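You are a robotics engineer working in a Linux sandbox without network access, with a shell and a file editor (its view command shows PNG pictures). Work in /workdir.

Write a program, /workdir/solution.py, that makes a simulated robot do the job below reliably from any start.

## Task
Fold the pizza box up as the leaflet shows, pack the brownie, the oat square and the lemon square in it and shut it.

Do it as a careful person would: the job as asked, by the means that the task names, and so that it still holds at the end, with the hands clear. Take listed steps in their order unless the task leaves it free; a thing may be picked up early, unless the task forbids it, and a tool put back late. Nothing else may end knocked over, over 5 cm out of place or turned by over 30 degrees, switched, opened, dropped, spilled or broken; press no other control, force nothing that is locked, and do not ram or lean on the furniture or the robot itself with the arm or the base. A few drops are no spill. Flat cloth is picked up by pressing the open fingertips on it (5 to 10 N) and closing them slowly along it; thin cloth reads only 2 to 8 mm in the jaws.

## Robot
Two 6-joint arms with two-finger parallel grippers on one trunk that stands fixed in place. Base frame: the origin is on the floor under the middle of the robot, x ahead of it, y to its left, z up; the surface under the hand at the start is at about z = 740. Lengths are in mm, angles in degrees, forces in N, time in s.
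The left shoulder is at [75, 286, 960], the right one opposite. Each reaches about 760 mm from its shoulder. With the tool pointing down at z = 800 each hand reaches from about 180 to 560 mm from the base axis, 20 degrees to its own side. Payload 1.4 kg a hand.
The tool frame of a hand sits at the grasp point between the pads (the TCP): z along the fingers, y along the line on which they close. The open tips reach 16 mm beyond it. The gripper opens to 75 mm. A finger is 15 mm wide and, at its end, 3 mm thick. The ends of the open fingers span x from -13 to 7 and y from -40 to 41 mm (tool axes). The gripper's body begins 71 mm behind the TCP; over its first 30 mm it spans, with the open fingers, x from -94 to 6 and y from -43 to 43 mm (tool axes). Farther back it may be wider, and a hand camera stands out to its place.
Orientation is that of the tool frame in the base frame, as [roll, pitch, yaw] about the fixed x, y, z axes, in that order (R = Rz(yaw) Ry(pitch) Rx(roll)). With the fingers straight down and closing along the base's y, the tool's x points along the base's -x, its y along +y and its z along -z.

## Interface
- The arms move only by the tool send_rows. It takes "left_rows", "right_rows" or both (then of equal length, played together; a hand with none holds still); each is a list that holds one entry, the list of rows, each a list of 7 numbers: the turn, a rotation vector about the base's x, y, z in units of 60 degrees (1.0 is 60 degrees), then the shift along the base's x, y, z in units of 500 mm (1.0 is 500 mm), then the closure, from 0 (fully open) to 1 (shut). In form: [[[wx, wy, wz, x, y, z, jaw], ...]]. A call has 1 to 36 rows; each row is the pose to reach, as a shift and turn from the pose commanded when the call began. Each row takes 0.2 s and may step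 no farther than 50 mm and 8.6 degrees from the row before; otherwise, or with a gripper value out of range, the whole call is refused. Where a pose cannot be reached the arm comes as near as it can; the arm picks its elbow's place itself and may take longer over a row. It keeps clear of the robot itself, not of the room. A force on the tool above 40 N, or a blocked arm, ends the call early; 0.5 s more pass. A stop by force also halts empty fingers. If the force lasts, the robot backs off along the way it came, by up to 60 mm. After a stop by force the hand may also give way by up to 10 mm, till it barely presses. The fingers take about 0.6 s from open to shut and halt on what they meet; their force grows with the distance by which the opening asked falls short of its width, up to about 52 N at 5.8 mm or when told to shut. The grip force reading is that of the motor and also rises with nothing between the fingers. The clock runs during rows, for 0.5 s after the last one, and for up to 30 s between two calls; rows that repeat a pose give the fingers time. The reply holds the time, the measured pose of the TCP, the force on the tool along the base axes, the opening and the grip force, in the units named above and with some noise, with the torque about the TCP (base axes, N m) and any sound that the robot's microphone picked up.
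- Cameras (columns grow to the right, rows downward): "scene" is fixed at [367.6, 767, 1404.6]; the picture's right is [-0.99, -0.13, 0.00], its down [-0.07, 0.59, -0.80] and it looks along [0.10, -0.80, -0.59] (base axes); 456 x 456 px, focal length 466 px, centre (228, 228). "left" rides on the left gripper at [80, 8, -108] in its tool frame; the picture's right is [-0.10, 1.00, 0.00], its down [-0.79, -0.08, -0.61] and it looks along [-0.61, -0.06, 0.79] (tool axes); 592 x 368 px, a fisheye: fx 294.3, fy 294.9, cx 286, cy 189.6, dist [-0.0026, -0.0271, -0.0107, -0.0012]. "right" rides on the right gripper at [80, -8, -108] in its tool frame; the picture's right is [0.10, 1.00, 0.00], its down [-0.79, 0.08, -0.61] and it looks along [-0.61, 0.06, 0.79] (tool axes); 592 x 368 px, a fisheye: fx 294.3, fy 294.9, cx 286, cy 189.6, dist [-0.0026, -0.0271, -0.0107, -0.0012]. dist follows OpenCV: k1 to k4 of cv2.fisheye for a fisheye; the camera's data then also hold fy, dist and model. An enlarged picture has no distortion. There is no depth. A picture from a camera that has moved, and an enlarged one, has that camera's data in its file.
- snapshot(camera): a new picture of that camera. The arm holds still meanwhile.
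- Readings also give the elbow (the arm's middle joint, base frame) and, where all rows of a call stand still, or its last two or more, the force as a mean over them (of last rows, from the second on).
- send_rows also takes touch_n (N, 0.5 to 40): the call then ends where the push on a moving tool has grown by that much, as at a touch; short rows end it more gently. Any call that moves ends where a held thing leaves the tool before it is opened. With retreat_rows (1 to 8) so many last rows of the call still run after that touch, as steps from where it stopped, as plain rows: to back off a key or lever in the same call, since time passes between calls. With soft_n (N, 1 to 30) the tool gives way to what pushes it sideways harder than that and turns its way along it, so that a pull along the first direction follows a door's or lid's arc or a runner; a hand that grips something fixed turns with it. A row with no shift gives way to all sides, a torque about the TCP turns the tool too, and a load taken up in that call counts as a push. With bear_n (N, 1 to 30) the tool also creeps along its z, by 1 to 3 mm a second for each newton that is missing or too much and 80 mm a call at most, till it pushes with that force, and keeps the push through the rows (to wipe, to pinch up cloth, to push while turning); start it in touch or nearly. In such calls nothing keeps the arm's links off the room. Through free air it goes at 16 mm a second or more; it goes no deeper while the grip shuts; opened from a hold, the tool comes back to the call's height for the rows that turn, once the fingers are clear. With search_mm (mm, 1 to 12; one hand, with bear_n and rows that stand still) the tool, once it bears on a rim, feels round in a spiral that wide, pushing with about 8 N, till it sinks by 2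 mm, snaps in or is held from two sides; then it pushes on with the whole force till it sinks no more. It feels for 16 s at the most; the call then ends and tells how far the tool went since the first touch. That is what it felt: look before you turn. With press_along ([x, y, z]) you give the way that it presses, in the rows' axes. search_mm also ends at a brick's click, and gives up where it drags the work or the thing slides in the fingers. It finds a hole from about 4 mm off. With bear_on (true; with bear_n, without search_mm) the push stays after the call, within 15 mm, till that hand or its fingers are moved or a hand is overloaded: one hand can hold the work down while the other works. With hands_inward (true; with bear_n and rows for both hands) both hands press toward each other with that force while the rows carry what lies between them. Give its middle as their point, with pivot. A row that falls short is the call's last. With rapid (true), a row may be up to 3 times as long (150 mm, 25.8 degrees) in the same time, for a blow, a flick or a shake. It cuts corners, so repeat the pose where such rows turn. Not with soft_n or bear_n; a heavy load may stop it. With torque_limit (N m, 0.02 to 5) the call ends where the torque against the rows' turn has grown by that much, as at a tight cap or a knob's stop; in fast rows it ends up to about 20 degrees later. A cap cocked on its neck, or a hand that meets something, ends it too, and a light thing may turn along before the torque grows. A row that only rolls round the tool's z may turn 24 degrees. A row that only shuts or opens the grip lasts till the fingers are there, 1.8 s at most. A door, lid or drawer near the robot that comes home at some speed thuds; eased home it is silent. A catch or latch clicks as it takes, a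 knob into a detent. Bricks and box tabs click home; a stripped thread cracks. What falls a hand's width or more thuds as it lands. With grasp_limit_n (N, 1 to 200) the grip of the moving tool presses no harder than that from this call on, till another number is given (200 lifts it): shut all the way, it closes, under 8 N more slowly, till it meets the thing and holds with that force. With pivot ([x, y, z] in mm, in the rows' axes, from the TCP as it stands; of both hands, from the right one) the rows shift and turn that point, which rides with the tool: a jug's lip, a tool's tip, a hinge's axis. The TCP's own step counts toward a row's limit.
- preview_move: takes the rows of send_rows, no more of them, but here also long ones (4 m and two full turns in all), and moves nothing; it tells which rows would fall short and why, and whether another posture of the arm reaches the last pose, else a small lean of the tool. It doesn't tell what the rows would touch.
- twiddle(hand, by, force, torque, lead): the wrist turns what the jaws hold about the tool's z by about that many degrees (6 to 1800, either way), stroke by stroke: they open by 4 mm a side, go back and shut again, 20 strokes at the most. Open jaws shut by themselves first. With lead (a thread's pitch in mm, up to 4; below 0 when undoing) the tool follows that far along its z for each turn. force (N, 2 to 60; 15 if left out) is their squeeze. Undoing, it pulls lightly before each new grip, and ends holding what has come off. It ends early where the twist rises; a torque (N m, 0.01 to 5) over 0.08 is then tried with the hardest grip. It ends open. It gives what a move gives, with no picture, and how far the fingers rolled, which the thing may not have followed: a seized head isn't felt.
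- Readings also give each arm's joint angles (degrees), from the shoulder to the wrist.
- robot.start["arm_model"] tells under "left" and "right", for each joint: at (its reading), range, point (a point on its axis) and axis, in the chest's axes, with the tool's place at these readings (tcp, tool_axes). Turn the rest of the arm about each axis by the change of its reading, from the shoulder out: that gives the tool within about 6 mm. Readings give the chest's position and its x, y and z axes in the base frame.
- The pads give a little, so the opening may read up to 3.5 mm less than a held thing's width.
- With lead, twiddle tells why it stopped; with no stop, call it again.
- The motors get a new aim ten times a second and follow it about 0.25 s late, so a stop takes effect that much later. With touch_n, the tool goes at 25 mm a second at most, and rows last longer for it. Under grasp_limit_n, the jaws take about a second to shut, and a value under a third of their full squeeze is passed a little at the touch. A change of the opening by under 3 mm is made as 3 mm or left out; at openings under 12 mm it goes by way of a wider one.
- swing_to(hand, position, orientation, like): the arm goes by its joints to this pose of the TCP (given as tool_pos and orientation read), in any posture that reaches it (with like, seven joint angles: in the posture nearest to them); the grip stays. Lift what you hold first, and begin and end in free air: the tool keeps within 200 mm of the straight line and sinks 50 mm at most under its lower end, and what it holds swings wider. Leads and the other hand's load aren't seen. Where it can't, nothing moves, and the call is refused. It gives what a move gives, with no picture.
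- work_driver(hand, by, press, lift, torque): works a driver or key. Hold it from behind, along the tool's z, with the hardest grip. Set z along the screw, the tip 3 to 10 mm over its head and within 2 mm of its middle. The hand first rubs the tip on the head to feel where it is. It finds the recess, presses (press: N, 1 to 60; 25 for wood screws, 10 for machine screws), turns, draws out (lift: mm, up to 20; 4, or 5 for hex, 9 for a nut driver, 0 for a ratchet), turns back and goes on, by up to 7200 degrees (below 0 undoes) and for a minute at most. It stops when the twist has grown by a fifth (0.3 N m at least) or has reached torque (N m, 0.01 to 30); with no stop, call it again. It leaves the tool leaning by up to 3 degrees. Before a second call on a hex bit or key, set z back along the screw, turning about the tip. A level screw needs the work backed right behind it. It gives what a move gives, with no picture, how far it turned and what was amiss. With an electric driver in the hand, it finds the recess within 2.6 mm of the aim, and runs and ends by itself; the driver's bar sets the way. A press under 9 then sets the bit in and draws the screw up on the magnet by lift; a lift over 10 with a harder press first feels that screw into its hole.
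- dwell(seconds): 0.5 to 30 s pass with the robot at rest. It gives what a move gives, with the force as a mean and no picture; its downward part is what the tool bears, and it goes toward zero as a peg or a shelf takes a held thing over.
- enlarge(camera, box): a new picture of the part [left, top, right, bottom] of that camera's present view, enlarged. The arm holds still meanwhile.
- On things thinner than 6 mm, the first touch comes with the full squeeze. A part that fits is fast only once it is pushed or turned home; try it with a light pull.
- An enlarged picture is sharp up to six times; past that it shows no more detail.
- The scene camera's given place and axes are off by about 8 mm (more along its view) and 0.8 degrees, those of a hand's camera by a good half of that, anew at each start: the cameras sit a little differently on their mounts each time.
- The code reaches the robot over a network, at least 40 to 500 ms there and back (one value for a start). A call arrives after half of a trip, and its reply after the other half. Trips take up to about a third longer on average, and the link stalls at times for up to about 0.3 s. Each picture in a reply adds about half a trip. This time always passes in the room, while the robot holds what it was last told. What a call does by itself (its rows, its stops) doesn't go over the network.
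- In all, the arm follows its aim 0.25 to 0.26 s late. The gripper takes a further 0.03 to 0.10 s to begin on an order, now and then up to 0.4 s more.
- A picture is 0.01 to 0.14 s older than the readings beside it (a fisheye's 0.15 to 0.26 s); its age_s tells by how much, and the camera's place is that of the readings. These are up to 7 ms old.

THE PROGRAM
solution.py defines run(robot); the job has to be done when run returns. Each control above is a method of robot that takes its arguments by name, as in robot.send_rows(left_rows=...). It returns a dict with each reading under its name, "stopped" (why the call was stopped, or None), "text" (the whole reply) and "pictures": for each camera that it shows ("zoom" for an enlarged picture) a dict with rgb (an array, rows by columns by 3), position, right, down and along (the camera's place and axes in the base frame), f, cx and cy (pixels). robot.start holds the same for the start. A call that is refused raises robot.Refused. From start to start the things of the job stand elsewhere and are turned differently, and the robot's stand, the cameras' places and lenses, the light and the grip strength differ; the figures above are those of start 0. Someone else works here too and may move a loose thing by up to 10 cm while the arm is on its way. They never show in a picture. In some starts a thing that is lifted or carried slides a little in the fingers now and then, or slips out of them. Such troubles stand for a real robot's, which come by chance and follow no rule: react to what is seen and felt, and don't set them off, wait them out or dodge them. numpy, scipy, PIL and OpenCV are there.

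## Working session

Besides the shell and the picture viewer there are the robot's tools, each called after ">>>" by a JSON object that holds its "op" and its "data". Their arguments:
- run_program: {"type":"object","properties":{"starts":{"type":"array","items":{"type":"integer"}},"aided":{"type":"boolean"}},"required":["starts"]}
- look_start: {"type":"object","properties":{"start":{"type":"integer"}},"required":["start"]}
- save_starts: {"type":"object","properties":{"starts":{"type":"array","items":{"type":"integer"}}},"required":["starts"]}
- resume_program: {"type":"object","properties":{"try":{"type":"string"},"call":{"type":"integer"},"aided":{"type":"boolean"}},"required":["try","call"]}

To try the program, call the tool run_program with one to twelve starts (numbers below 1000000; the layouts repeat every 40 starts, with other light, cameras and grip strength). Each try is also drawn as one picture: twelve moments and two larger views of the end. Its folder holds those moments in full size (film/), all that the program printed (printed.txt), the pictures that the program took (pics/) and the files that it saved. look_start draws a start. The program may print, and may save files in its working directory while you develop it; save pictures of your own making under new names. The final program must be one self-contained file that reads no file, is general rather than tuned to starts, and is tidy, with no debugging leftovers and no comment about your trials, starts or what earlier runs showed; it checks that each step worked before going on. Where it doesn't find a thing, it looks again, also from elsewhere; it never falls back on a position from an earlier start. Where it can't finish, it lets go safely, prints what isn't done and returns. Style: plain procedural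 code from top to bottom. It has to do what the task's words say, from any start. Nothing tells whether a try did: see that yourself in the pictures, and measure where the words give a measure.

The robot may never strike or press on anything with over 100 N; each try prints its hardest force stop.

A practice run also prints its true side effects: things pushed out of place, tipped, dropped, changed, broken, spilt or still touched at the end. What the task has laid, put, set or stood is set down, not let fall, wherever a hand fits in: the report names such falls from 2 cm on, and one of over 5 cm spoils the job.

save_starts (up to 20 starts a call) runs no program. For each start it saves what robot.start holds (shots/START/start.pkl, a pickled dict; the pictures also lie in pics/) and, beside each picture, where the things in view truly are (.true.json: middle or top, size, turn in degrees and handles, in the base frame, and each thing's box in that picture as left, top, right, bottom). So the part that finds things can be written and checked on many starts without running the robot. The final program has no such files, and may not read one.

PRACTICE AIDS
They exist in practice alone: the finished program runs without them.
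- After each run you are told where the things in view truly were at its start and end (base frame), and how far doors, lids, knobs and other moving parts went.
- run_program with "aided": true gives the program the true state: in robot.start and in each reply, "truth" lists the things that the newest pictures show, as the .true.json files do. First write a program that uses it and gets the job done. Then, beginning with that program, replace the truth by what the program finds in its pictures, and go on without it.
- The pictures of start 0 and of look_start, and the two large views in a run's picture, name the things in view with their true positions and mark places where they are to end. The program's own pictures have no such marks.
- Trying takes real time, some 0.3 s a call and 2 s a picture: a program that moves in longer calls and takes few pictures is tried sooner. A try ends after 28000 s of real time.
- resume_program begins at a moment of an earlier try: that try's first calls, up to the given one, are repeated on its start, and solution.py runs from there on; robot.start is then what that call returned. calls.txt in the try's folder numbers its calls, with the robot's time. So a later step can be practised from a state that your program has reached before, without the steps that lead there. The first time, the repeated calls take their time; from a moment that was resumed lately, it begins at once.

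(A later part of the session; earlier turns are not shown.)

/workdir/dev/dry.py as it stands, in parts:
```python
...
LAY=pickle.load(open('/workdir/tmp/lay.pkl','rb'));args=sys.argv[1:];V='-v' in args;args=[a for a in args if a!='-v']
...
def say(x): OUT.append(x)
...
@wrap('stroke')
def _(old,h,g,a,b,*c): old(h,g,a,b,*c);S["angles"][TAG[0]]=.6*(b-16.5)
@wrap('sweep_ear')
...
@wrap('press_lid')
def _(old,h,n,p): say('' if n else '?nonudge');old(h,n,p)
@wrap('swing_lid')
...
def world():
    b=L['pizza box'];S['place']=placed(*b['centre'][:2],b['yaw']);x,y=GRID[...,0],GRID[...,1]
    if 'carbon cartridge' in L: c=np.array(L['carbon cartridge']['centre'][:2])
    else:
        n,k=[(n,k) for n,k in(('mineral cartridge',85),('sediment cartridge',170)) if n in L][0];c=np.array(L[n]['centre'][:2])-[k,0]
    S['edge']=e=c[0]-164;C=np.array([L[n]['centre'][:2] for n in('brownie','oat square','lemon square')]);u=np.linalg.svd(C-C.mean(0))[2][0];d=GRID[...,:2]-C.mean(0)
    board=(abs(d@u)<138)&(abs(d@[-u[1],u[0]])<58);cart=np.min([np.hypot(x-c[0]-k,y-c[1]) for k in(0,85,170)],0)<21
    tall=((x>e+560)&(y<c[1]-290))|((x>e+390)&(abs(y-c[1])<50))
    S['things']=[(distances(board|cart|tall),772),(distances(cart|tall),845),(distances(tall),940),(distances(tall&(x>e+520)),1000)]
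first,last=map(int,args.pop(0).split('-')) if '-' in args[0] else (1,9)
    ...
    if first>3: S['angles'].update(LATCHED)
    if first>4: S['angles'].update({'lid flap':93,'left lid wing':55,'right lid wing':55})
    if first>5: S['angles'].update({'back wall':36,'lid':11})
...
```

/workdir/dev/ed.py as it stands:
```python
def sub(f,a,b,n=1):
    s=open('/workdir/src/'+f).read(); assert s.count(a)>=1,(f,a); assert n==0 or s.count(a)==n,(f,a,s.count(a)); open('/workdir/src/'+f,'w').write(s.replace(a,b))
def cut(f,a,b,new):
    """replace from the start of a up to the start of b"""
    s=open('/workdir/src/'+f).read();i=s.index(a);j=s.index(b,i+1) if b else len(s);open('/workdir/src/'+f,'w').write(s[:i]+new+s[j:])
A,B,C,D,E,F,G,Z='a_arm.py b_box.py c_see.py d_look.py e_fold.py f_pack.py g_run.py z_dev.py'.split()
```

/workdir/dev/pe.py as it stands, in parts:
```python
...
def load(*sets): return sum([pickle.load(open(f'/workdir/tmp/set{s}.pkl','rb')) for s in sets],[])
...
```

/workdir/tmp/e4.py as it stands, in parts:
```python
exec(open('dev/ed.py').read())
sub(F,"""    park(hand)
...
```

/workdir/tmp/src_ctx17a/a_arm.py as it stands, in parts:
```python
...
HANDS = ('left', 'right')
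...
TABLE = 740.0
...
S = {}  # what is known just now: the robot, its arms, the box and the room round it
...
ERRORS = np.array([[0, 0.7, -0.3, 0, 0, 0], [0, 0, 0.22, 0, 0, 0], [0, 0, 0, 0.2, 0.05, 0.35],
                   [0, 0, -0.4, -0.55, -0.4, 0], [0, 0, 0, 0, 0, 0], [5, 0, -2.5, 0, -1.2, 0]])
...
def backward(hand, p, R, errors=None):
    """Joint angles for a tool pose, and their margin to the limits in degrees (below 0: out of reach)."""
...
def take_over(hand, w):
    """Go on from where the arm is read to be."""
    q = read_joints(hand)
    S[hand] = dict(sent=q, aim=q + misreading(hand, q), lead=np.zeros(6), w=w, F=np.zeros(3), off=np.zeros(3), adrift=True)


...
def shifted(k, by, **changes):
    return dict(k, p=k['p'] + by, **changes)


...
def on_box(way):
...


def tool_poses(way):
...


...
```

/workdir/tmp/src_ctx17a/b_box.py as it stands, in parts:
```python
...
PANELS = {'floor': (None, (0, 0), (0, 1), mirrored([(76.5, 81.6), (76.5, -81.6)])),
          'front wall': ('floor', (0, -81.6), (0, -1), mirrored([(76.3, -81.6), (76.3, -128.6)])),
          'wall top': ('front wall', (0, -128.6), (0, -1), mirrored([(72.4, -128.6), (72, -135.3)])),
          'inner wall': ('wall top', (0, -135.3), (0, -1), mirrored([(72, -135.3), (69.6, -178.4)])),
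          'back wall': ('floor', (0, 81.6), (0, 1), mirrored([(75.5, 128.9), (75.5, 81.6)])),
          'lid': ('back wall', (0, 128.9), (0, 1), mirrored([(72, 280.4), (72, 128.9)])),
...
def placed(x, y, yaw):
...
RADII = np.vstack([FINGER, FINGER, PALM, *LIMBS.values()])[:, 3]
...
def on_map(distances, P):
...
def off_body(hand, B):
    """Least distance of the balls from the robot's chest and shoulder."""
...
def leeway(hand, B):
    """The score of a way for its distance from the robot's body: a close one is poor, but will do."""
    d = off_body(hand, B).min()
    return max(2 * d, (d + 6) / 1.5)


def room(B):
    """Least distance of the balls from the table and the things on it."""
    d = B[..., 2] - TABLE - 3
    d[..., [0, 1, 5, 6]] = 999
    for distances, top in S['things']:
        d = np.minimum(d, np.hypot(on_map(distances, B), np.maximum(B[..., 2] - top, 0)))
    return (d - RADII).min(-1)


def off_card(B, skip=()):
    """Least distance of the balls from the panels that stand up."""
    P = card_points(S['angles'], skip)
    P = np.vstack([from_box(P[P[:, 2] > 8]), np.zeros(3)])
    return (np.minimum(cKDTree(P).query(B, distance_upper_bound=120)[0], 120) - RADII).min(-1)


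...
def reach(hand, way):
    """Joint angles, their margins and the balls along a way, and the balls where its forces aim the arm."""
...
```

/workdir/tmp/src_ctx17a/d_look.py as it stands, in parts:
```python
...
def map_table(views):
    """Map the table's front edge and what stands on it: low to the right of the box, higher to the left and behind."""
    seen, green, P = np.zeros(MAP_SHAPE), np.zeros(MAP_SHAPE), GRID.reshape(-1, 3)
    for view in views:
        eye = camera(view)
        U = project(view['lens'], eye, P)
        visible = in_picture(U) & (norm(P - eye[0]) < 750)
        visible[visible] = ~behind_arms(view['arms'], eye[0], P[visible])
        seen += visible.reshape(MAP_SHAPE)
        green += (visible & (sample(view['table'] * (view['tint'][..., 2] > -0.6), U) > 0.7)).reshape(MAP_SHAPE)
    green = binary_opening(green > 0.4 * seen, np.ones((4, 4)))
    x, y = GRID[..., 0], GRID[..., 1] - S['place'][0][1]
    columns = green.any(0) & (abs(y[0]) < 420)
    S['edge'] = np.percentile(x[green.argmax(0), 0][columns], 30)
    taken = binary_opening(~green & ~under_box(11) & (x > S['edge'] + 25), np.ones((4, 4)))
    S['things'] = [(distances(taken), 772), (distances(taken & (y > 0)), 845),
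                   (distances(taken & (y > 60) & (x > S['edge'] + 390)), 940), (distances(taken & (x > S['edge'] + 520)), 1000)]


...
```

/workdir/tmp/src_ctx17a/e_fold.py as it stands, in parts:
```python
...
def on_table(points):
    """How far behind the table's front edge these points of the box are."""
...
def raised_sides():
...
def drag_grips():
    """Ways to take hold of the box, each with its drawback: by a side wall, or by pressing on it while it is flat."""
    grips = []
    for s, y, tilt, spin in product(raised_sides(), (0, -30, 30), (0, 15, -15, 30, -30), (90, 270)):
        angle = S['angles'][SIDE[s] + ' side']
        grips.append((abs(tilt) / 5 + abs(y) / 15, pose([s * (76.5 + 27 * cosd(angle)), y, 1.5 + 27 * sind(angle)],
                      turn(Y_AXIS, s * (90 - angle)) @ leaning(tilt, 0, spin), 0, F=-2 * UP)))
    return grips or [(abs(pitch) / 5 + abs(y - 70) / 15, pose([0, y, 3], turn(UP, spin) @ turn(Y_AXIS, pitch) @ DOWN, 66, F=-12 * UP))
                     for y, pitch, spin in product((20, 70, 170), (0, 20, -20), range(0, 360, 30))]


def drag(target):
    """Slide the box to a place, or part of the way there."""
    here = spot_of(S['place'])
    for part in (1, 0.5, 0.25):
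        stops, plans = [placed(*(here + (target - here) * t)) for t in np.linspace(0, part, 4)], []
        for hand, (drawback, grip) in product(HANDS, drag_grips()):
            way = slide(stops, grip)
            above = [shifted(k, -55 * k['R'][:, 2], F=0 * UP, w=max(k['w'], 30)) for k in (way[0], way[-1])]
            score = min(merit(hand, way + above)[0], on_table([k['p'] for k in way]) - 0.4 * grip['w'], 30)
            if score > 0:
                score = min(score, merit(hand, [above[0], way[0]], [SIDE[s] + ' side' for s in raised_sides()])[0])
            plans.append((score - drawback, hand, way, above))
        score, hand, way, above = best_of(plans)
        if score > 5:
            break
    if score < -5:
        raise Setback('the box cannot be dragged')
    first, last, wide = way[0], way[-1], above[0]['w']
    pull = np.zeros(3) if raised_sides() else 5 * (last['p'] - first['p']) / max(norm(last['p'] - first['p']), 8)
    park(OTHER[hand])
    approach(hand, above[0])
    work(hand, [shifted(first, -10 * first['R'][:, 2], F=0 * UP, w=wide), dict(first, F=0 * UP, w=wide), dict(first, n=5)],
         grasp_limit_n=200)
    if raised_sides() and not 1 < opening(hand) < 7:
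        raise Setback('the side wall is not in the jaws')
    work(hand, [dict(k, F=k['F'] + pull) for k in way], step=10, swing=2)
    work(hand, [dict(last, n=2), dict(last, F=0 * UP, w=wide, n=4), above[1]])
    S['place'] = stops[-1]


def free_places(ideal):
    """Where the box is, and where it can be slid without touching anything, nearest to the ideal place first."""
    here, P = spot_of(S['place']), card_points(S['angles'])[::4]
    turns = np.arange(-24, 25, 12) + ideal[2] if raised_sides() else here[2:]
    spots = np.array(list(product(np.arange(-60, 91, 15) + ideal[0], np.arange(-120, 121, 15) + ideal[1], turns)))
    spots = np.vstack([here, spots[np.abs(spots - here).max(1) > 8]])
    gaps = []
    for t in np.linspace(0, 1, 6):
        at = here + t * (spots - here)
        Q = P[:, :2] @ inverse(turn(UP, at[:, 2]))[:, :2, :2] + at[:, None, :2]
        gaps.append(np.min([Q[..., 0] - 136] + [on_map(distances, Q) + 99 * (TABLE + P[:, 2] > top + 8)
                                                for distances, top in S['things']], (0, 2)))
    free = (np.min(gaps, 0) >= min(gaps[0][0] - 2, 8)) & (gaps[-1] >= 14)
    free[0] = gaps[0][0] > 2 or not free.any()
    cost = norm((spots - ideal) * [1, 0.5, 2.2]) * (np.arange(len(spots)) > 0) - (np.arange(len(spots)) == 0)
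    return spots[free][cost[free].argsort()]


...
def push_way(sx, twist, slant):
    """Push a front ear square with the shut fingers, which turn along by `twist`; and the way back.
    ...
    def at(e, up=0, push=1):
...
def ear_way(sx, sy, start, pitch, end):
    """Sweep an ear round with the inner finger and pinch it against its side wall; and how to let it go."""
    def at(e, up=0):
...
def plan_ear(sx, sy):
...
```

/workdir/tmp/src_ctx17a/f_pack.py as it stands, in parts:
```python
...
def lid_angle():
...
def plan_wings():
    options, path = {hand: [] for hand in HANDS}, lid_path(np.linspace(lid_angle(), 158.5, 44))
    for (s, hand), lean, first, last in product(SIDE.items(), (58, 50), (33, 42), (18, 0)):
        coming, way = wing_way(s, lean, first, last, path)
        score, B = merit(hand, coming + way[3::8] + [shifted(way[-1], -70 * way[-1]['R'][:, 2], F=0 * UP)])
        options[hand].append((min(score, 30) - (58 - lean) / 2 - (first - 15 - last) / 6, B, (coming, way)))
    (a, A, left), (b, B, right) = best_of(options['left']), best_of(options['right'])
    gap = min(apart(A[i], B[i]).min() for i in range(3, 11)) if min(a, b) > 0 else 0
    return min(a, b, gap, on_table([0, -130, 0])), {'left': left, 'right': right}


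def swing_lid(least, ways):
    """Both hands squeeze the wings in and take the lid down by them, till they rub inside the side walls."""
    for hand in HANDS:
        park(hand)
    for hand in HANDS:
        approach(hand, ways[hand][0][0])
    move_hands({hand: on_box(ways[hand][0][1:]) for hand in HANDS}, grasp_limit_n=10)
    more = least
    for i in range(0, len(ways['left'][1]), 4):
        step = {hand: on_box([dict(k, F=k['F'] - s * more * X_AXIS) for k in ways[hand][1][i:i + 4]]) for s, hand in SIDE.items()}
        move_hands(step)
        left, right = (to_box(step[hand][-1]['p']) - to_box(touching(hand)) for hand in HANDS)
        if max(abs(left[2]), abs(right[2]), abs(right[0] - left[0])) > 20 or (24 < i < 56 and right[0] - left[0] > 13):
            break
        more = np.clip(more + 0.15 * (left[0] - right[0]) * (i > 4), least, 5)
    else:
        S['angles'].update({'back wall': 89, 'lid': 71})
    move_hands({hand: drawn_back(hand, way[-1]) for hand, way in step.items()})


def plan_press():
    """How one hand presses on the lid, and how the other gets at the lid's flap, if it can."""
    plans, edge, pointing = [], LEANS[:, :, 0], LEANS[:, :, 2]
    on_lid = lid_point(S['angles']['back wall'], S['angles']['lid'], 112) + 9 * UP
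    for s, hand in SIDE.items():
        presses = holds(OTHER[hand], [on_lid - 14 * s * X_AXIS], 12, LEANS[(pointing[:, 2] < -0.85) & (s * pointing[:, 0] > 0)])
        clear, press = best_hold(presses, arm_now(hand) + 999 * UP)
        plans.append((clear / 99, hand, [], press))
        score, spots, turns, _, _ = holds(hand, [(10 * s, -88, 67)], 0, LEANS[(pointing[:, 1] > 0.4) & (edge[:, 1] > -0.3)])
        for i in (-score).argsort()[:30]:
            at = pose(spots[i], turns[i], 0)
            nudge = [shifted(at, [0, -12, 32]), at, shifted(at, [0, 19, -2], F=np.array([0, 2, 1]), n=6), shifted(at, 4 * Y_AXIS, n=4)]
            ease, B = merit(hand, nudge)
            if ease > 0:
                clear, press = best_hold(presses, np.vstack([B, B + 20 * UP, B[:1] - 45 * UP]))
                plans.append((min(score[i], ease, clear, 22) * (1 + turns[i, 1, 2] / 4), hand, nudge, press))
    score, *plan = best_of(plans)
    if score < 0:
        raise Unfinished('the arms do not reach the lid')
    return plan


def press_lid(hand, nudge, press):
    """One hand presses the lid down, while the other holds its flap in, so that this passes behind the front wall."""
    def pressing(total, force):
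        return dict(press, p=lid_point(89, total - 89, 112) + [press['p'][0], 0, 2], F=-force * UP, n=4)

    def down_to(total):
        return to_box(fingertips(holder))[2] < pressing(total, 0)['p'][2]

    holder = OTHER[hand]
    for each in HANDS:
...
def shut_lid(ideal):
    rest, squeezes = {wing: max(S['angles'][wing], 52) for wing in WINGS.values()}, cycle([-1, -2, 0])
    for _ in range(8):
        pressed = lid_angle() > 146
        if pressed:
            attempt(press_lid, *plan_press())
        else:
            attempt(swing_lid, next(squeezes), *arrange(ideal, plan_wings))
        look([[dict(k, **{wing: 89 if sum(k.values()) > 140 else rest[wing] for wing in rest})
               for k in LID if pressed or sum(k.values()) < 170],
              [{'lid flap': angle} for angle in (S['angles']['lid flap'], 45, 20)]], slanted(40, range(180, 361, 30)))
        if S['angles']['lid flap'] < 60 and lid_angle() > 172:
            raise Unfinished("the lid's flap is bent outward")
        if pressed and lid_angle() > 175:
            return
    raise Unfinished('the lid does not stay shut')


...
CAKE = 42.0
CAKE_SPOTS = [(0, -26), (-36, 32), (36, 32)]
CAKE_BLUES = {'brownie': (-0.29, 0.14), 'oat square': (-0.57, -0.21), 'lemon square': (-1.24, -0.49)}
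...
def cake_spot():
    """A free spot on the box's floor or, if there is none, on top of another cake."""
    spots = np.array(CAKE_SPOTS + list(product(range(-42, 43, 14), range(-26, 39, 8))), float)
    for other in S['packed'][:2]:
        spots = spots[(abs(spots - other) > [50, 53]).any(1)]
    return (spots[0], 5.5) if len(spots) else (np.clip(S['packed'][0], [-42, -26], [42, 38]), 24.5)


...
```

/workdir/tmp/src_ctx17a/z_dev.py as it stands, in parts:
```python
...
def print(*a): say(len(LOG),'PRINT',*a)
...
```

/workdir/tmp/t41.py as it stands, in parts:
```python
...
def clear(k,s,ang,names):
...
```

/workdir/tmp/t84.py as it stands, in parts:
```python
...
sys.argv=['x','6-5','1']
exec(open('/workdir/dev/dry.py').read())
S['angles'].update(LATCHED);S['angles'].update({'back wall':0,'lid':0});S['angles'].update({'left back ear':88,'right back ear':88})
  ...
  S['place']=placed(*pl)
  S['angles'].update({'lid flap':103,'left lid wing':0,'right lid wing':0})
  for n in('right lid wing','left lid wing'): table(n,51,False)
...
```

View /workdir/tmp/maps.png

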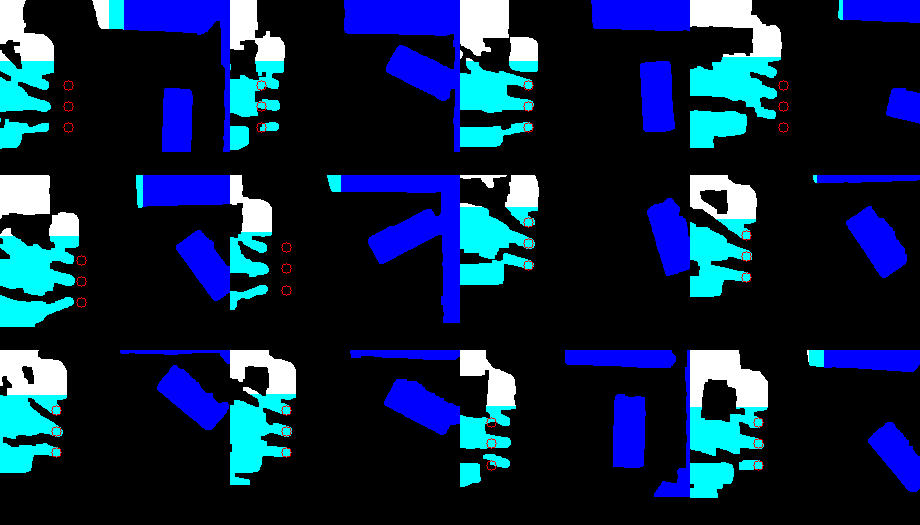

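```bash
cd /workdir && for s in 93 97 99 62 70 88 60 73 79 65 83; do echo "== $s"; awk '/===== shutting/{f=1} f' runs/074_start$s/out.txt | grep -E "look|PRINT|planned|glance .* moved|end" | cut -c1-170; done; python3 - <<'E'
import pickle
for s in (93,97,99,62,70,88,60,73,79,65,83):
    V=pickle.load(open(f'/workdir/runs/074_start{s}/views.pkl','rb'))
    print(s,[round(float(v['state']['angles']['lid flap'])) for v in V if v['kind']=='locate' and v['state']['step']>=5])
E
```

```text
== 93
530 planned both score 30 n1 cpu1 t1292 366,149,-89
562 look l q0.83 d-1,-1,-0 bw90/90 l72/71 lf104/103 llw89/87 rbe78/90 rlw89/87 | 366,151,-92 bw90
576 look r q0.76 d0,0,-1 bw90/90 l94/92 lf104/103 llw89/88 rbe76/90 rlw89/88 | 370,151,-91 
577 end t1390 cpu196 370,151,-91 
== 97
465 planned both score 30 n1 cpu1 t1128 367,153,-90
468 glance l moved before -2,1,-0 after -2,1,-0
468 PRINT Setback: the box has moved
470 look l q0.71 d-2,-0,-0 bw36/34 l8/9 lf103/103 llw59/60 rlw60/59 | 367,154,-90 
470 planned both score 30 n1 cpu1 t1141 367,152,-90
481 look BAD r q0.71 d-4,5,-0 bw31/34 l14/9 lf103/103 llw59/60 rlw60/59 | 367,154,-90 
481 planned both score 28 n1 cpu1 t1170 365,157,-90
513 look l q0.71 d0,-1,-0 bw91/90 l70/71 lf103/103 lbe80/90 llw89/87 rbe82/90 rlw89/88 | 351,156,-85 bw90
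527 look r q0.77 d1,1,-1 bw91/90 l88/92 lf103/103 lbe78/92 llw89/88 rbe78/90 rlw89/88 | 355,157,-84 
528 end t1271 cpu149 355,157,-84 
== 99
589 look l q0.75 d-2,-1,-0  | 361,122,-90 
589 planned both score 15 n6 cpu4 t1532 361,123,-90
617 look l q0.68 d-2,-0,-0 bw86/84 l70/70 lf100/104 lbe78/89 llw89/88 rlw89/87 | 380,127,-98 bw84
631 look l q0.67 d-5,-1,-0 bw89/84 l88/87 lf100/103 lbe78/89 llw89/88 rlw89/87 | 383,127,-99 lf103
632 end t1648 cpu321 383,127,-99 
== 62
504 look l q0.74 d-3,-2,0  | 369,76,-90 
504 planned both score 19 n22 cpu8 t1259 368,75,-90
533 look r q0.85 d-2,0,0 bw90/89 l72/72 lf104/103 lbe79/90 llw89/87 rbe79/90 rlw89/87 | 366,74,-88 bw89 rbe90
547 look l q0.74 d-5,-2,1 bw90/90 l89/92 lf104/103 lbe76/90 llw89/88 rbe75/90 rlw89/88 | 369,73,-89 
548 end t1350 cpu164 369,73,-89 
== 70
491 look l q0.75 d-2,-0,-0  | 363,122,-90 
491 planned both score 19 n5 cpu4 t1206 363,120,-90
523 look r q0.83 d-2,0,-1 bw90/88 l71/71 lf105/103 lbe80/90 llw89/87 rbe79/90 rlw89/87 | 362,122,-87 bw88
537 look r q0.81 d0,-1,-0 bw91/90 l88/92 lf105/103 lbe79/90 llw89/88 rbe77/90 rlw89/88 | 364,123,-87 rbe90
538 end t1300 cpu149 364,123,-87 
== 88
526 look l q0.78 d-2,-1,-0  | 377,150,-90 
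526 planned both score 16 n3 cpu3 t1344 378,149,-90
555 look l q0.70 d-0,-3,1 bw92/90 l71/71 lf104/103 lbe81/90 llw89/88 rbe82/90 rlw89/87 | 351,148,-90 bw90
569 look r q0.82 d1,-0,-0 bw91/90 l88/92 lf104/103 lbe79/90 llw89/88 rbe79/90 rlw89/88 | 356,149,-88 
570 end t1447 cpu165 356,149,-88 
== 60
488 look l q0.78 d-2,1,1  | 376,28,-90 
488 planned both score 9 n47 cpu12 t1235 375,29,-90
517 look BAD l q0.48 d32,-2,-0 bw44/25 l15/26 lf21/103 llw59/60 rlw53/56 | 341,36,-93 l26
519 look BAD l q0.51 d36,-2,-1 bw45/25 l12/26 lf44/103 llw58/60 rlw51/56 | 341,36,-93 
519 planned both score 20 n1 cpu1 t1303 378,34,-94
522 glance l moved before 36,-2,-1 after 36,-2,-1
522 PRINT Setback: the box has moved
524 look BAD l q0.75 d-0,2,0 bw22/25 l32/26 lf46/103 llw62/60 rlw53/56 | 341,36,-93 
531 look l q0.57 d-2,1,0 lf47/103 | 377,85,-90 
531 planned both score 18 n3 cpu4 t1355 376,86,-90
563 look BAD l q0.43 d-2,-1,-2 bw84/83 l40/67 lf20/103 llw57/89 rlw52/89 | 397,95,-93 bw83
565 look BAD l q0.76 d-0,0,1 bw83/83 l69/67 lf47/103 llw88/89 rlw89/89 | 397,95,-93 
580 look BAD l q0.66 d2,3,-0 bw92/90 l85/92 lf47/103 lbe84/90 llw89/88 rbe83/90 rlw89/88 | 399,93,-93 bw90
580 end t1472 cpu265 399,93,-93 
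== 73
441 look l q0.77 d0,1,-0 wt84/79 | 380,151,-91 
441 planned both score 19 n3 cpu3 t1091 381,150,-91
470 look r q0.80 d0,2,0 wt84/79 bw90/90 l71/71 lf104/103 lbe79/89 llw89/87 rbe84/90 rlw89/87 | 380,151,-90 bw90
484 look r q0.75 d-0,2,1 wt84/79 bw91/90 l88/92 lf104/103 lbe78/89 llw89/88 rbe80/90 rlw89/88 | 381,150,-90 
485 end t1183 cpu146 381,150,-90 
== 79
465 planned both score 29 n1 cpu1 t1158 371,168,-101
497 look BAD l q0.72 d-1,1,-0 bw91/77 l71/71 lf103/103 lbe81/90 llw89/87 rbe82/89 rlw89/87 | 369,174,-99 
507 look BAD l q0.80 d-0,-1,0 bw90/77 l89/92 lf103/103 lbe78/90 llw89/88 rbe79/89 rlw89/88 | 369,174,-99 lbe90
508 end t1251 cpu121 369,174,-99 
== 65
500 look l q0.63 d-1,-1,0  | 362,121,-91 
500 planned both score 21 n6 cpu5 t1337 361,123,-91
511 look r q0.80 d-0,-2,0 bw36/35 l8/9 lf106/103 llw58/58 rlw58/56 | 362,121,-91 
511 planned both score 22 n1 cpu1 t1364 362,122,-91
516 glance r moved before -0,-2,0 after -0,-2,0
516 PRINT Setback: the box has moved
519 look r q0.77 d-0,-1,0 bw36/35 l8/9 lf106/103 llw59/58 rlw58/56 | 362,121,-91 
519 planned both score 22 n1 cpu1 t1387 362,122,-91
547 look r q0.64 d-1,-3,-1 bw86/84 l67/66 lf106/104 llw89/87 rlw89/88 | 383,130,-97 bw84
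562 look l q0.68 d-4,-1,1 bw90/90 l88/92 lf106/103 llw89/88 rlw89/88 | 386,128,-99 lbe90
563 end t1518 cpu254 386,128,-99 
== 83
472 planned both score 25 n1 cpu1 t1274 353,197,-90
477 glance r moved before -1,2,-1 after -1,2,-1
477 PRINT Setback: the box has moved
480 look r q0.73 d-0,1,-1 bw37/36 l8/9 lf105/103 llw55/52 rlw59/57 | 353,200,-89 
480 planned both score 25 n1 cpu1 t1297 354,196,-89
491 look r q0.70 d0,1,0 bw36/38 l12/9 lf105/103 llw56/52 rlw59/57 | 353,200,-90 
491 planned both score 25 n1 cpu1 t1333 354,196,-89
522 look l q0.69 d0,0,0 bw84/82 l64/63 lf105/104 llw89/89 rlw89/88 | 375,204,-89 bw82 lbe89
526 glance l moved before 3,-12,4 after 3,-12,4
526 PRINT Setback: the box has moved
530 look l q0.71 d-2,-0,0 bw84/82 l61/63 lf104/104 llw88/89 rlw89/88 | 372,216,-93 
538 look BAD r q0.38 d1,2,0 bw82/36 l60/31 rlw89/64 | 364,209,-94 bw36 l31 rbe87 rlw64
540 look BAD r q0.42 d-1,1,0 bw83/36 l60/31 rlw89/64 | 364,209,-94 
543 look BAD l q0.23 d-5,-2,0 bw81/36 l61/31 llw88/55 rlw90/64 | 364,209,-94 lbe88 llw55 ls90
545 look BAD l q0.31 d-7,2,0 bw82/36 l60/31 llw88/55 rlw89/64 | 364,209,-94 
548 look BAD r q0.44 d-4,-0,0 bw85/36 l62/31 llw88/55 rlw89/64 | 364,209,-94 
550 look BAD r q0.38 d-4,1,-0 bw85/36 l62/31 llw88/55 rlw89/64 | 364,209,-94 
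553 look BAD l q0.32 d-4,1,0 bw86/36 l61/31 llw88/55 rlw89/64 | 364,209,-94 
555 look BAD l q0.25 d-3,0,0 bw85/36 l61/31 llw88/55 rlw89/64 | 364,209,-94 
    p=old(ideal,pl,*a);say(len(LOG),'planned',p[0] if isinstance(p[0],str) else 'both',f'score {sc[-1]:.0f} n{len(sc)} cpu{time.process_time()-t:.0f} t{S["reply"]["time"]
    look()
  File "solution.py", line 962, in look
555 end t1524 cpu188 364,209,-94 
93 [103, 104, 104, 101, 104, 104, 104]
97 [103, 103, 103, 103, 103, 103, 103, 103]
99 [103, 103, 103, 103, 101, 101, 101, 101, 100]
62 [103, 103, 103, 104, 103, 101, 102, 104]
70 [104, 104, 104, 104, 104, 104, 105]
88 [103, 103, 104, 104, 104, 104, 104]
60 [104, 104, 103, 103, 103, 103, 105, 104, 104, 104, 44, 46, 47, 47, 47]
73 [103, 104, 104, 104, 104, 104, 104]
79 [104, 104, 104, 104, 104, 103]
65 [104, 103, 105, 105, 106, 106, 106, 106, 106]
83 [103, 103, 104, 104, 105, 105, 105, 105, 104, 104, 104, 104, 104, 104, 104, 104]
```

```bash
cd /workdir && grep -E "look|PRINT|planned|drag|=====|=>|!!|Unfin" runs/074_start80/out.txt | awk '/creasing/{f=1} f' | cut -c1-150 | tail -60
```

```text
252 ===== creasing the lid's wings and flap cpu70
252 => plan_flap right lid wing 32 False
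252 drag 434,75,-99 -> 260,185,-90
259 look l q0.69 d-1,-2,0  | 268,184,-90 t1 
259 planned left score 24 n3 cpu3 t684 267,180,-90
281 look BAD l q0.48 d-0,-2,0 rlw49/48 | 266,185,-89 
283 look l q0.57 d-0,-2,0 rlw49/48 | 266,185,-89 
283 => plan_flap left lid wing 32 False
283 drag 267,181,-89 -> 260,155,-90
290 look l q0.72 d-1,-3,0  | 260,167,-90 
290 planned left score 19 n6 cpu3 t754 260,162,-90
308 look l q0.64 d-1,-2,1 llw38/37 | 259,167,-91 
308 => plan_flap left lid wing 51 False
308 planned left score 18 n1 cpu1 t792 259,163,-90
318 look l q0.73 d-1,-1,1 llw58/56 | 260,166,-91 
318 => plan_flap lid flap 51 True
318 planned left score 19 n1 cpu1 t817 260,163,-90
328 look l q0.66 d2,-2,-0 lf8/5 | 246,166,-90 
328 => plan_flap lid flap 51 True
328 planned left score 20 n1 cpu1 t839 249,162,-90
350 look l q0.69 d1,-1,-0 lf67/68 | 236,170,-91 
350 => plan_flap lid flap 51
350 planned left score 20 n1 cpu1 t901 238,167,-91
359 look l q0.67 d1,-2,-0 lf103/103 | 236,171,-91 
359 ===== raising the back wall and the lid cpu100
359 => plan_raise
359 drag 237,168,-91 -> 395,120,-90
359 PRINT Setback: the box cannot be dragged
361 look l q0.75 d2,-3,-0  | 236,171,-91 
361 drag 239,166,-91 -> 395,120,-90
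361 PRINT Setback: the box cannot be dragged
363 look l q0.77 d2,-2,-0  | 236,171,-91 
363 drag 239,167,-91 -> 395,120,-90
363 PRINT Setback: the box cannot be dragged
365 look l q0.78 d2,-2,-0  | 236,171,-91 
365 drag 239,167,-91 -> 395,120,-90
365 PRINT Setback: the box cannot be dragged
367 look l q0.78 d2,-2,-0  | 236,171,-91 
367 drag 239,167,-91 -> 395,120,-90
367 PRINT Setback: the box cannot be dragged
369 look l q0.77 d2,-2,-0  | 236,171,-91 
    p=old(ideal,pl,*a);say(len(LOG),'planned',p[0] if isinstance(p[0],str) else 'both',f'score {sc[-1]:.0f} n{len(sc)} cpu{time.process_time()-t:.0f} 
    raise Unfinished('the arms do not reach the box')
<run_path>.Unfinished: the arms do not reach the box
```

```bash
cd /workdir && cp -r src tmp/src_ctx18a && cat > tmp/e1.py <<'E'
exec(open('dev/ed.py').read())
cut(B,'def room(B):','def off_card(','''def room(B):
    """Least distance of the balls from the table and the things on it. Tall things tip easily, and count as nearer."""
    d = B[..., 2] - TABLE - 3 - RADII
    d[..., [0, 1, 5, 6]] = 999
    for distances, top in S['things']:
        gap = np.hypot(on_map(distances, B), np.maximum(B[..., 2] - top, 0)) - RADII
        d = np.minimum(d, gap - np.clip(0.75 * gap, 0, 9) * (top > 800))
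    return d.min(-1)


''')
sub(D,'''    S['things'] = [(distances(taken), 772), (distances(taken & (y > 0)), 845),
                   (distances(taken & (y > 60) & (x > S['edge'] + 390)), 940), (distances(taken & (x > S['edge'] + 520)), 1000)]
''','''    tall = taken & (y > 60) & (x > S['edge'] + 390)
    tall |= np.roll(tall, -14, 0)  # it may overhang toward the robot
    S['things'] = [(distances(taken), 772), (distances(taken & (y > 0)), 845), (distances(tall), 945),
                   (distances(taken & (x > S['edge'] + 520)), 1000)]
''')
sub(E,'product(raised_sides(), (0, -30, 30), ','product(raised_sides(), (0, -30, 30, 55), ')
sub(E,"on_table([k['p'] for k in way]) - 0.4 * grip['w'], 30)","on_table([k['p'] for k in way]) + 25 - 0.8 * grip['w'], 30)")
sub(E,'''        gaps.append(np.min([Q[..., 0] - 136] + [on_map(distances, Q) + 99 * (TABLE + P[:, 2] > top + 8)
                                                for distances, top in S['things']], (0, 2)))
''','''        things = [on_map(distances, Q) + 99 * (TABLE + P[:, 2] > top + 8) for distances, top in S['things']]
        gaps.append(np.minimum(np.min(things + [Q[..., 0] - 136], (0, 2)), at[:, 0] + 40 - S['edge']))
''')
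sub(F,"    return min(a, b, gap, on_table([0, -130, 0])), {","    return min(a, b, gap, on_table([0, -130, 0]), max(190 - S['place'][0][1], 5)), {")
sub(F,"        if max(abs(left[2]), abs(right[2]), abs(right[0] - left[0])) > 20 or (24 < i < 56 and right[0] - left[0] > 13):\n",
      "        astray, slipped = max(abs(left[2]), abs(right[2]), abs(right[0] - left[0])) > 20, right[0] - left[0] > 13\n        if (i > 4 and astray) or (24 < i < 56 and slipped):\n")
sub(F,'"""How one hand presses on the lid, and how the other gets at the lid\'s flap, if it can."""','"""How one hand presses on the lid, and how the other gets at the lid\'s flap, if that stands too far out."""')
sub(F,"        for i in (-score).argsort()[:30]:\n","        for i in (-score).argsort()[:30 * (S['angles']['lid flap'] < 100)]:\n")
sub(F,"shifted(at, [0, 19, -2], F=np.array([0, 2, 1]), n=6)","shifted(at, [0, 17, -2], F=np.array([0, 1.3, 1]), n=6)")
sub(F,"plans.append((clear / 99, hand, [], press))","plans.append((clear / 99, hand, [], press))")
sub(F,'"""One hand presses the lid down, while the other holds its flap in, so that this passes behind the front wall."""','"""One hand presses the lid down. If need be, the other holds its flap in, so that this passes behind the front wall."""')
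sub(F,"pressed = lid_angle() > 146","pressed = lid_angle() > 130")
sub(F,"89 if sum(k.values()) > 140 else","89 if sum(k.values()) > 130 else")
sub(F,"for angle in (S['angles']['lid flap'], 45, 20)]], slanted","for angle in [S['angles']['lid flap']] + [45, 20] * bool(pressed)]], slanted")
sub(F,"CAKE_SPOTS = [(0, -26), (-36, 32), (36, 32)]","CAKE_SPOTS = [(0, -22), (-36, 32), (36, 32)]")
sub(F,"range(-26, 39, 8))), float)","range(-22, 39, 6))), float)")
sub(F,"> [50, 53]).any(1)]","> [50, 49]).any(1)]")
sub(F,"[-42, -26], [42, 38]), 24.5)","[-42, -22], [42, 38]), 24.5)")
E
python3 tmp/e1.py && python3 - <<'E'
s=open('/workdir/dev/dry.py').read()
s=s.replace("    S['edge']=e=c[0]-164;","    e=c[0]-164;S['edge']=max(e+5,166);c[1]=b['centre'][1]+float(os.environ['CY']) if 'CY' in os.environ else c[1];")
s=s.replace("(distances(tall),940)","(distances(tall|((x>S['edge']+335)&(abs(y-c[1])<50))),945)")
s=s.replace("say('' if n else '?nonudge')","say('?nudge' if n else '')").replace("'lid flap':93","'lid flap':103").replace('.6*(b-16.5)','(103 if TAG[0]=="lid flap" and b>160 else .6*(b-16.5))')
open('/workdir/dev/dry.py','w').write(s)
E
(timeout 500 python3 dev/dry.py 1-7 19 13 0 | cut -c1-900 > tmp/d1.txt &  timeout 500 python3 dev/dry.py 1-7 22 3 30 | cut -c1-900 > tmp/d2.txt; wait); cat tmp/d1.txt tmp/d2.txt
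```

```text
[19] 318,107,-108 e166 |1 drag>370,137,-108 |2 drag>385,175,-99 drag>385,70,-75 ear(-1, -1):l3/n181 drag>415,145,-87 ear(1, -1):r19/n11 drag>370,160,-111 ear(-1, 1):l20/n21 |3 drag>400,165,-90 |4 drag>242,170,-90 drag>242,125,-90 flap('left lid wing', 32, False):l24/n9 |5 drag>365,125,-90 |6 |7 drag>365,95,-90 wings:b17/n6  t1212 cpu96
[13] 309,126,-96 e166 |1 drag>370,141,-96 flap('left side', 48, True):l21/n8 |2 drag>400,175,-99 drag>400,130,-87 ear(-1, -1):l3/n162 ?fold_ear.sweep_ear:l room-1 apart42 drag>415,145,-87 ear(1, -1):r19/n12 drag>370,160,-111 ear(-1, 1):l20/n21 |3 drag>400,165,-90 |4 drag>242,170,-90 drag>242,125,-90 flap('left lid wing', 32, False):l24/n9 |5 drag>365,125,-90 |6 |7 drag>365,95,-90 wings:b17/n9  t1225 cpu88
[0] 409,74,-52 e280 |1 drag>420,29,-52 |2 drag>420,70,-99 drag>435,70,-99 ear(1, -1):r19/n7 |3 |4 drag>260,185,-90 drag>260,155,-90 flap('left lid wing', 32, False):l21/n7 drag>260,200,-90 flap('lid flap', 51, True):l14/n45 |5 drag>395,135,-90 raise:r18/n11 |6 |7 drag>430,105,-90 wings:b16/n7  t1210 cpu65
[22] 295,7,-78 e166 |1 drag>400,15,-78 |2 drag>400,85,-99 drag>385,-5,-75 ear(-1, -1):l5/n181 drag>415,55,-87 ear(1, -1):r15/n15 drag>370,55,-111 ear(-1, 1):l19/n25 |3 drag>400,70,-90 |4 drag>257,125,-114 flap('right lid wing', 32, False):l19/n11 |5 drag>365,50,-102 raise:r27/n36 |6 |7 drag>380,0,-90 wings:b9/n41  t1234 cpu128
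[3] 342,179,-86 e180 |1 |2 drag>415,160,-87 drag>400,160,-87 ear(-1, -1):l3/n181 ?fold_ear.sweep_ear:l room-1 apart43 drag>415,160,-87 drag>400,160,-87 drag>415,160,-87 drag>385,130,-75 ear(-1, 1):l2/n241 drag>415,205,-87 ear(1, 1):l13/n40 |3 |4 drag>242,205,-90 drag>242,175,-90 flap('left lid wing', 32, False):l24/n6 |5 drag>365,180,-90 |6 |7 drag>365,135,-90  t1250 cpu81
[30] 335,48,-83 e166 |1 |2 drag>400,85,-87 drag>400,130,-99 drag>370,-5,-75 ear(-1, -1):l6/n180 drag>415,100,-87 ear(1, -1):r17/n11 drag>370,115,-111 ear(-1, 1):l20/n21 |3 drag>400,115,-90 |4 drag>257,170,-102 drag>257,125,-102 flap('left lid wing', 32, False):l24/n10 drag>242,140,-90 |5 drag>365,125,-90 |6 |7 drag>365,50,-90 wings:b13/n51  t1208 cpu131
```

```bash
cd /workdir && cat > tmp/t101.py <<'E'
import sys
src=open('/workdir/dev/dry.py').read().split("first,last=")[0];sys.argv=['x'];exec(src)
def setup(s):
    global L
    L=LAY[s];st=pickle.load(open(f'/workdir/shots/{s}/start.pkl','rb'))
    S.clear();S.update(reply=st,errors={h:ERRORS for h in HANDS},margin=6,clicks=0,angles={n:0 for n in PANELS})
    for h in HANDS: take_over(h,75)
    world();S['angles'].update({'left side':86,'right side':86})
def dec(hand,way):
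    w=on_box(way);m=backward(hand,*tool_poses(w))[1]
    if m.min()<0: return f'm{m.min():.0f}@{m.argmin()}/{len(m)}'
    _,_,B,aimed=reach(hand,w);r=room(B);i=r.argmin()
    gaps=[(np.hypot(on_map(d,B[i]),np.maximum(B[i][...,2]-top,0))-RADII) for d,top in S['things']];g=np.array(gaps);k=np.unravel_index(g.argmin(),g.shape)
    ob=off_body(hand,aimed)
    return f'm{m.min():.0f}@{m.argmin()} room{r.min():.0f}@{i}(map{k[0]} ball{k[1]} gap{g.min():.0f}) body{ob.min():.0f}@{ob.argmin()}'
import builtins
if __name__=='__main__':
  for s,spot,sy in ((19,(385,70,-75),-1),(3,(400,160,-87),-1),(22,(385,-5,-75),-1),(3,(385,130,-75),1)):
    setup(s);S['place']=placed(*spot);c=L['carbon cartridge']['centre'] if 'carbon cartridge' in L else 0
    builtins.print('layout',s,spot,'cart',np.round(c),'score',plan_ear(-1,sy)[:2])
    for hand in HANDS:
        if sy<0:
          for twist,slant in product((80,60,45,32),(12,0)): builtins.print('  ',hand,'push',twist,slant,dec(hand,push_way(-1,twist,slant)[::3]))
        for pitch in (0,10,20):
            sweep,release=ear_way(-1,sy,40 if sy<0 else 0,pitch,166);builtins.print('  ',hand,'pinch',pitch,dec(hand,sweep[::2]+release[-2:]))
E
timeout 200 python3 tmp/t101.py | cut -c1-120
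```

```text
layout 19 (385, 70, -75) cart [289 345] score (np.float64(5.784190637268466), 'left')
   left push 80 12 m-23@5/7
   left push 80 0 m-20@5/7
   left push 60 12 m-3@5/7
   left push 60 0 m1@4 room41@1(map1 ball11 gap93) body16@6
   left push 45 12 m11@5 room41@1(map1 ball11 gap93) body16@6
   left push 45 0 m16@5 room41@1(map1 ball11 gap93) body16@6
   left push 32 12 m24@5 room41@1(map1 ball11 gap98) body-1@4
   left push 32 0 m28@2 room41@1(map1 ball11 gap98) body6@6
   left pinch 0 m31@1 room44@1(map1 ball11 gap140) body4@1
   left pinch 10 m26@1 room46@1(map1 ball4 gap141) body-14@1
   left pinch 20 m21@1 room46@1(map1 ball4 gap145) body-28@1
   right push 80 12 m-21@0/7
   right push 80 0 m-21@0/7
   right push 60 12 m-21@0/7
   right push 60 0 m-21@0/7
   right push 45 12 m-21@0/7
   right push 45 0 m-21@0/7
   right push 32 12 m-20@0/7
   right push 32 0 m-20@0/7
   right pinch 0 m-7@11/12
   right pinch 10 m6@11 room46@1(map1 ball21 gap109) body-8@1
   right pinch 20 m20@11 room46@1(map1 ball21 gap120) body-28@1
layout 3 (400, 160, -87) cart [339. 395.] score (np.float64(2.9567006894284686), 'left')
   left push 80 12 m16@5 room19@0(map1 ball4 gap28) body22@6
   left push 80 0 m17@5 room19@0(map1 ball4 gap28) body22@6
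   left push 60 12 m24@4 room19@0(map1 ball4 gap28) body22@6
   left push 60 0 m26@3 room19@0(map1 ball4 gap28) body22@6
   left push 45 12 m23@4 room19@0(map1 ball4 gap28) body22@6
   left push 45 0 m27@3 room19@0(map1 ball4 gap28) body22@6
   left push 32 12 m23@4 room25@1(map1 ball11 gap34) body5@4
   left push 32 0 m28@3 room25@1(map1 ball11 gap34) body10@6
   left pinch 0 m30@1 room44@1(map1 ball11 gap79) body2@1
   left pinch 10 m22@1 room46@1(map1 ball11 gap81) body-16@1
   left pinch 20 m13@1 room46@1(map1 ball11 gap84) body-28@1
   right push 80 12 m-81@0/7
   right push 80 0 m-81@0/7
   right push 60 12 m-81@0/7
   right push 60 0 m-81@0/7
   right push 45 12 m-81@0/7
   right push 45 0 m-81@0/7
   right push 32 12 m-79@0/7
   right push 32 0 m-79@0/7
   right pinch 0 m-57@11/12
   right pinch 10 m-47@11/12
   right pinch 20 m-40@0/12
layout 22 (385, -5, -75) cart [289 245] score (np.float64(8.925719224177556), 'left')
   left push 80 12 m-32@5/7
   left push 80 0 m-30@5/7
   left push 60 12 m-12@5/7
   left push 60 0 m-9@4/7
   left push 45 12 m2@5 room41@1(map1 ball11 gap69) body18@6
   left push 45 0 m7@4 room41@1(map1 ball11 gap69) body18@6
   left push 32 12 m15@5 room41@1(map1 ball11 gap70) body-1@4
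   left push 32 0 m20@4 room41@1(map1 ball11 gap70) body8@6
   left pinch 0 m43@1 room44@1(map1 ball11 gap112) body6@1
   left pinch 10 m39@1 room46@1(map1 ball4 gap117) body-12@1
   left pinch 20 m36@1 room46@1(map1 ball4 gap121) body-28@1
   right push 80 12 m9@0 room24@1(map1 ball21 gap33) body17@6
   right push 80 0 m9@0 room24@1(map1 ball21 gap33) body17@6
   right push 60 12 m9@0 room24@1(map1 ball21 gap33) body17@6
   right push 60 0 m9@0 room24@1(map1 ball21 gap33) body17@6
   right push 45 12 m9@0 room24@1(map1 ball21 gap33) body16@4
   right push 45 0 m9@0 room24@1(map1 ball21 gap33) body17@6
   right push 32 12 m10@0 room28@1(map1 ball21 gap37) body-7@4
   right push 32 0 m10@0 room28@1(map1 ball21 gap37) body7@3
   right pinch 0 m17@11 room44@1(map1 ball21 gap77) body8@1
   right pinch 10 m30@11 room46@1(map1 ball21 gap90) body-10@1
   right pinch 20 m40@0 room46@1(map1 ball21 gap101) body-28@1
layout 3 (385, 130, -75) cart [339. 395.] score (np.float64(0.3937997817993164), 'left')
   left pinch 0 m35@0 room-8@1(map2 ball21 gap-8) body136@13
   left pinch 10 m50@0 room0@1(map2 ball21 gap0) body114@13
   left pinch 20 m52@13 room1@0(map2 ball11 gap5) body97@13
   right pinch 0 m-121@0/15
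   right pinch 10 m-107@0/15
   right pinch 20 m-92@0/15
```

```bash
cd /workdir && grep -h "!!" runs/074_start*/out.txt | cut -c1-140 | head -20; cat > tmp/e2.py <<'E'
exec(open('dev/ed.py').read())
sub(B,"np.clip(0.75 * gap, 0, 9) * (top > 800)","np.clip(0.8 * gap, 0, 11) * (top > 800)")
sub(B,"    return max(2 * d, (d + 6) / 1.5)\n","    return max(2 * d, min(d + 7, 1.5 * d + 9))\n")
sub(D,"    tall |= np.roll(tall, -14, 0)  # it may overhang toward the robot\n",
      "    tall |= np.roll(tall, -14 if S['edge'] < 182 else -5, 0)  # it may overhang, and the chest hides a near edge\n")
E
python3 tmp/e2.py; python3 - <<'E'
s=open('/workdir/dev/dry.py').read()
s=s.replace("((x>S['edge']+335)&","((x>S['edge']+(335 if S['edge']<182 else 370))&")
open('/workdir/dev/dry.py','w').write(s)
E
(timeout 550 python3 dev/dry.py 1-2 19 13 3 6 17 24| cut -c1-900 > tmp/d1.txt &  CY=225 timeout 550 python3 dev/dry.py 1-2 22 3 30 28 19 13 | cut -c1-900 > tmp/d2.txt; wait); cat tmp/d1.txt tmp/d2.txt
```

```text
!! 240 heard: click, click
!! 312 stopped in row 10 (left hand): the held thing left the tool; the commanded pose is now the measured one
!! 555 stopped in row 4 (left hand): the held thing left the tool; the commanded pose is now the measured one
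!! 556 stopped in row 1 (left hand): the held thing left the tool; the commanded pose is now the measured one
!! 127 stopped in row 32 (right hand): the held thing left the tool; the commanded pose is now the measured one
!! 270 heard: click, click
!! 311 stopped in row 4 (left hand): the held thing left the tool; the commanded pose is now the measured one
!! 352 stopped in row 12 (left hand): the held thing left the tool; the commanded pose is now the measured one
!! 79 stopped in row 19 (left hand): the force on the tool passed its limit at 40 N (the readings are from after the stop); the commanded po
!! 87 stopped in row 18 (left hand): the force on the tool passed its limit at 40 N (the readings are from after the stop); the commanded po
!! 125 stopped in row 30 (left hand): the force on the tool passed its limit at 40 N (the readings are from after the stop); the commanded p
!! 274 heard: click, click
!! 313 stopped in row 6 (left hand): the held thing left the tool; the commanded pose is now the measured one
!! 333 stopped in row 7 (left hand): the held thing left the tool; the commanded pose is now the measured one
!! 357 stopped in row 1 (left hand): the held thing left the tool; the commanded pose is now the measured one
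!! 270 heard: click, click
!! 311 stopped in row 2 (left hand): the held thing left the tool; the commanded pose is now the measured one
!! 515 stopped in row 4 (left hand): the held thing left the tool; the commanded pose is now the measured one
!! 235 heard: click, click
!! 266 stopped in row 2 (left hand): the held thing left the tool; the commanded pose is now the measured one
[19] 318,107,-108 e166 |1 drag>370,137,-108 |2 drag>385,175,-99 drag>385,70,-75 ear(-1, -1):l7/n112 drag>415,145,-87 ear(1, -1):r19/n11 drag>370,160,-111 ear(-1, 1):l17/n21 t469 cpu50
[13] 309,126,-96 e166 |1 drag>370,141,-96 flap('left side', 48, True):l20/n8 |2 drag>400,175,-99 drag>370,100,-75 ear(-1, -1):l7/n106 ?fold_ear.sweep_ear:l room-2 apart64 drag>415,145,-87 ear(1, -1):r19/n11 drag>370,160,-111 ear(-1, 1):l17/n21 t465 cpu46
[3] 342,179,-86 e180 |1 |2 drag>415,160,-87 ear(-1, -1):l6/n121 ?fold_ear.sweep_ear:l room-1 apart29 drag>400,160,-87 drag>415,160,-87 drag>385,130,-75 ear(-1, 1):l2/n241 drag>415,205,-87 ear(1, 1):l13/n40 t453 cpu43
[6] 326,218,-101 e166 |1 |2 drag>355,190,-99 drag>355,190,-123 ear(-1, -1):l13/n113 drag>355,205,-87 ear(1, -1):r12/n42 drag>355,190,-99 drag>355,175,-111 t462 cpu62
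[17] 313,240,-108 e166 |1 drag>340,195,-108 |2 drag>340,160,-99 drag>355,70,-75 ear(-1, -1):l7/n114 drag>340,115,-87 ear(1, -1):r10/n53 t437 cpu90
[24] 378,63,-122 e166 |1 |2 drag>370,40,-123 ear(-1, -1):l27/n23 drag>355,70,-99 ear(1, -1):r10/n53 t407 cpu74
[22] 295,7,-78 e166 |1 drag>400,0,-78 |2 drag>400,70,-99 drag>400,-5,-75 ear(-1, -1):l8/n92 drag>355,10,-99 ear(-1, 1):l28/n35 t436 cpu47
[3] 342,179,-86 e180 |1 |2 drag>400,175,-87 ear(-1, -1):l6/n121 ?fold_ear.sweep_ear:l room-1 apart28 drag>400,145,-75 ear(1, -1):r30/n22 drag>385,130,-75 ear(-1, 1):l10/n62 drag>415,205,-87 ear(1, 1):l13/n36 t441 cpu47
[30] 335,48,-83 e166 |1 |2 drag>385,-5,-75 ear(-1, -1):l8/n49 drag>415,85,-87 ear(1, -1):r16/n15 drag>355,25,-87 ear(-1, 1):l18/n36 drag>400,70,-87 ear(1, 1):r22/n7 t433 cpu52
[28] 328,209,-110 e166 |1 |2 drag>370,160,-123 ear(-1, -1):l26/n31 drag>340,205,-87 ear(1, -1):r10/n48 drag>355,175,-99 t426 cpu50
[19] 318,107,-108 e166 |1 drag>370,137,-108 |2 drag>385,160,-99 drag>385,70,-75 ear(-1, -1):l7/n111 drag>415,145,-87 ear(1, -1):r19/n17 drag>370,145,-111 ear(-1, 1):l20/n20 t468 cpu56
[13] 309,126,-96 e166 |1 drag>370,141,-96 |2 drag>400,145,-87 drag>370,100,-75 ear(-1, -1):l7/n118 ?fold_ear.sweep_ear:l room-2 apart64 drag>415,160,-87 ear(1, -1):r17/n13 drag>370,160,-111 ear(-1, 1):l20/n22 t464 cpu50
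```

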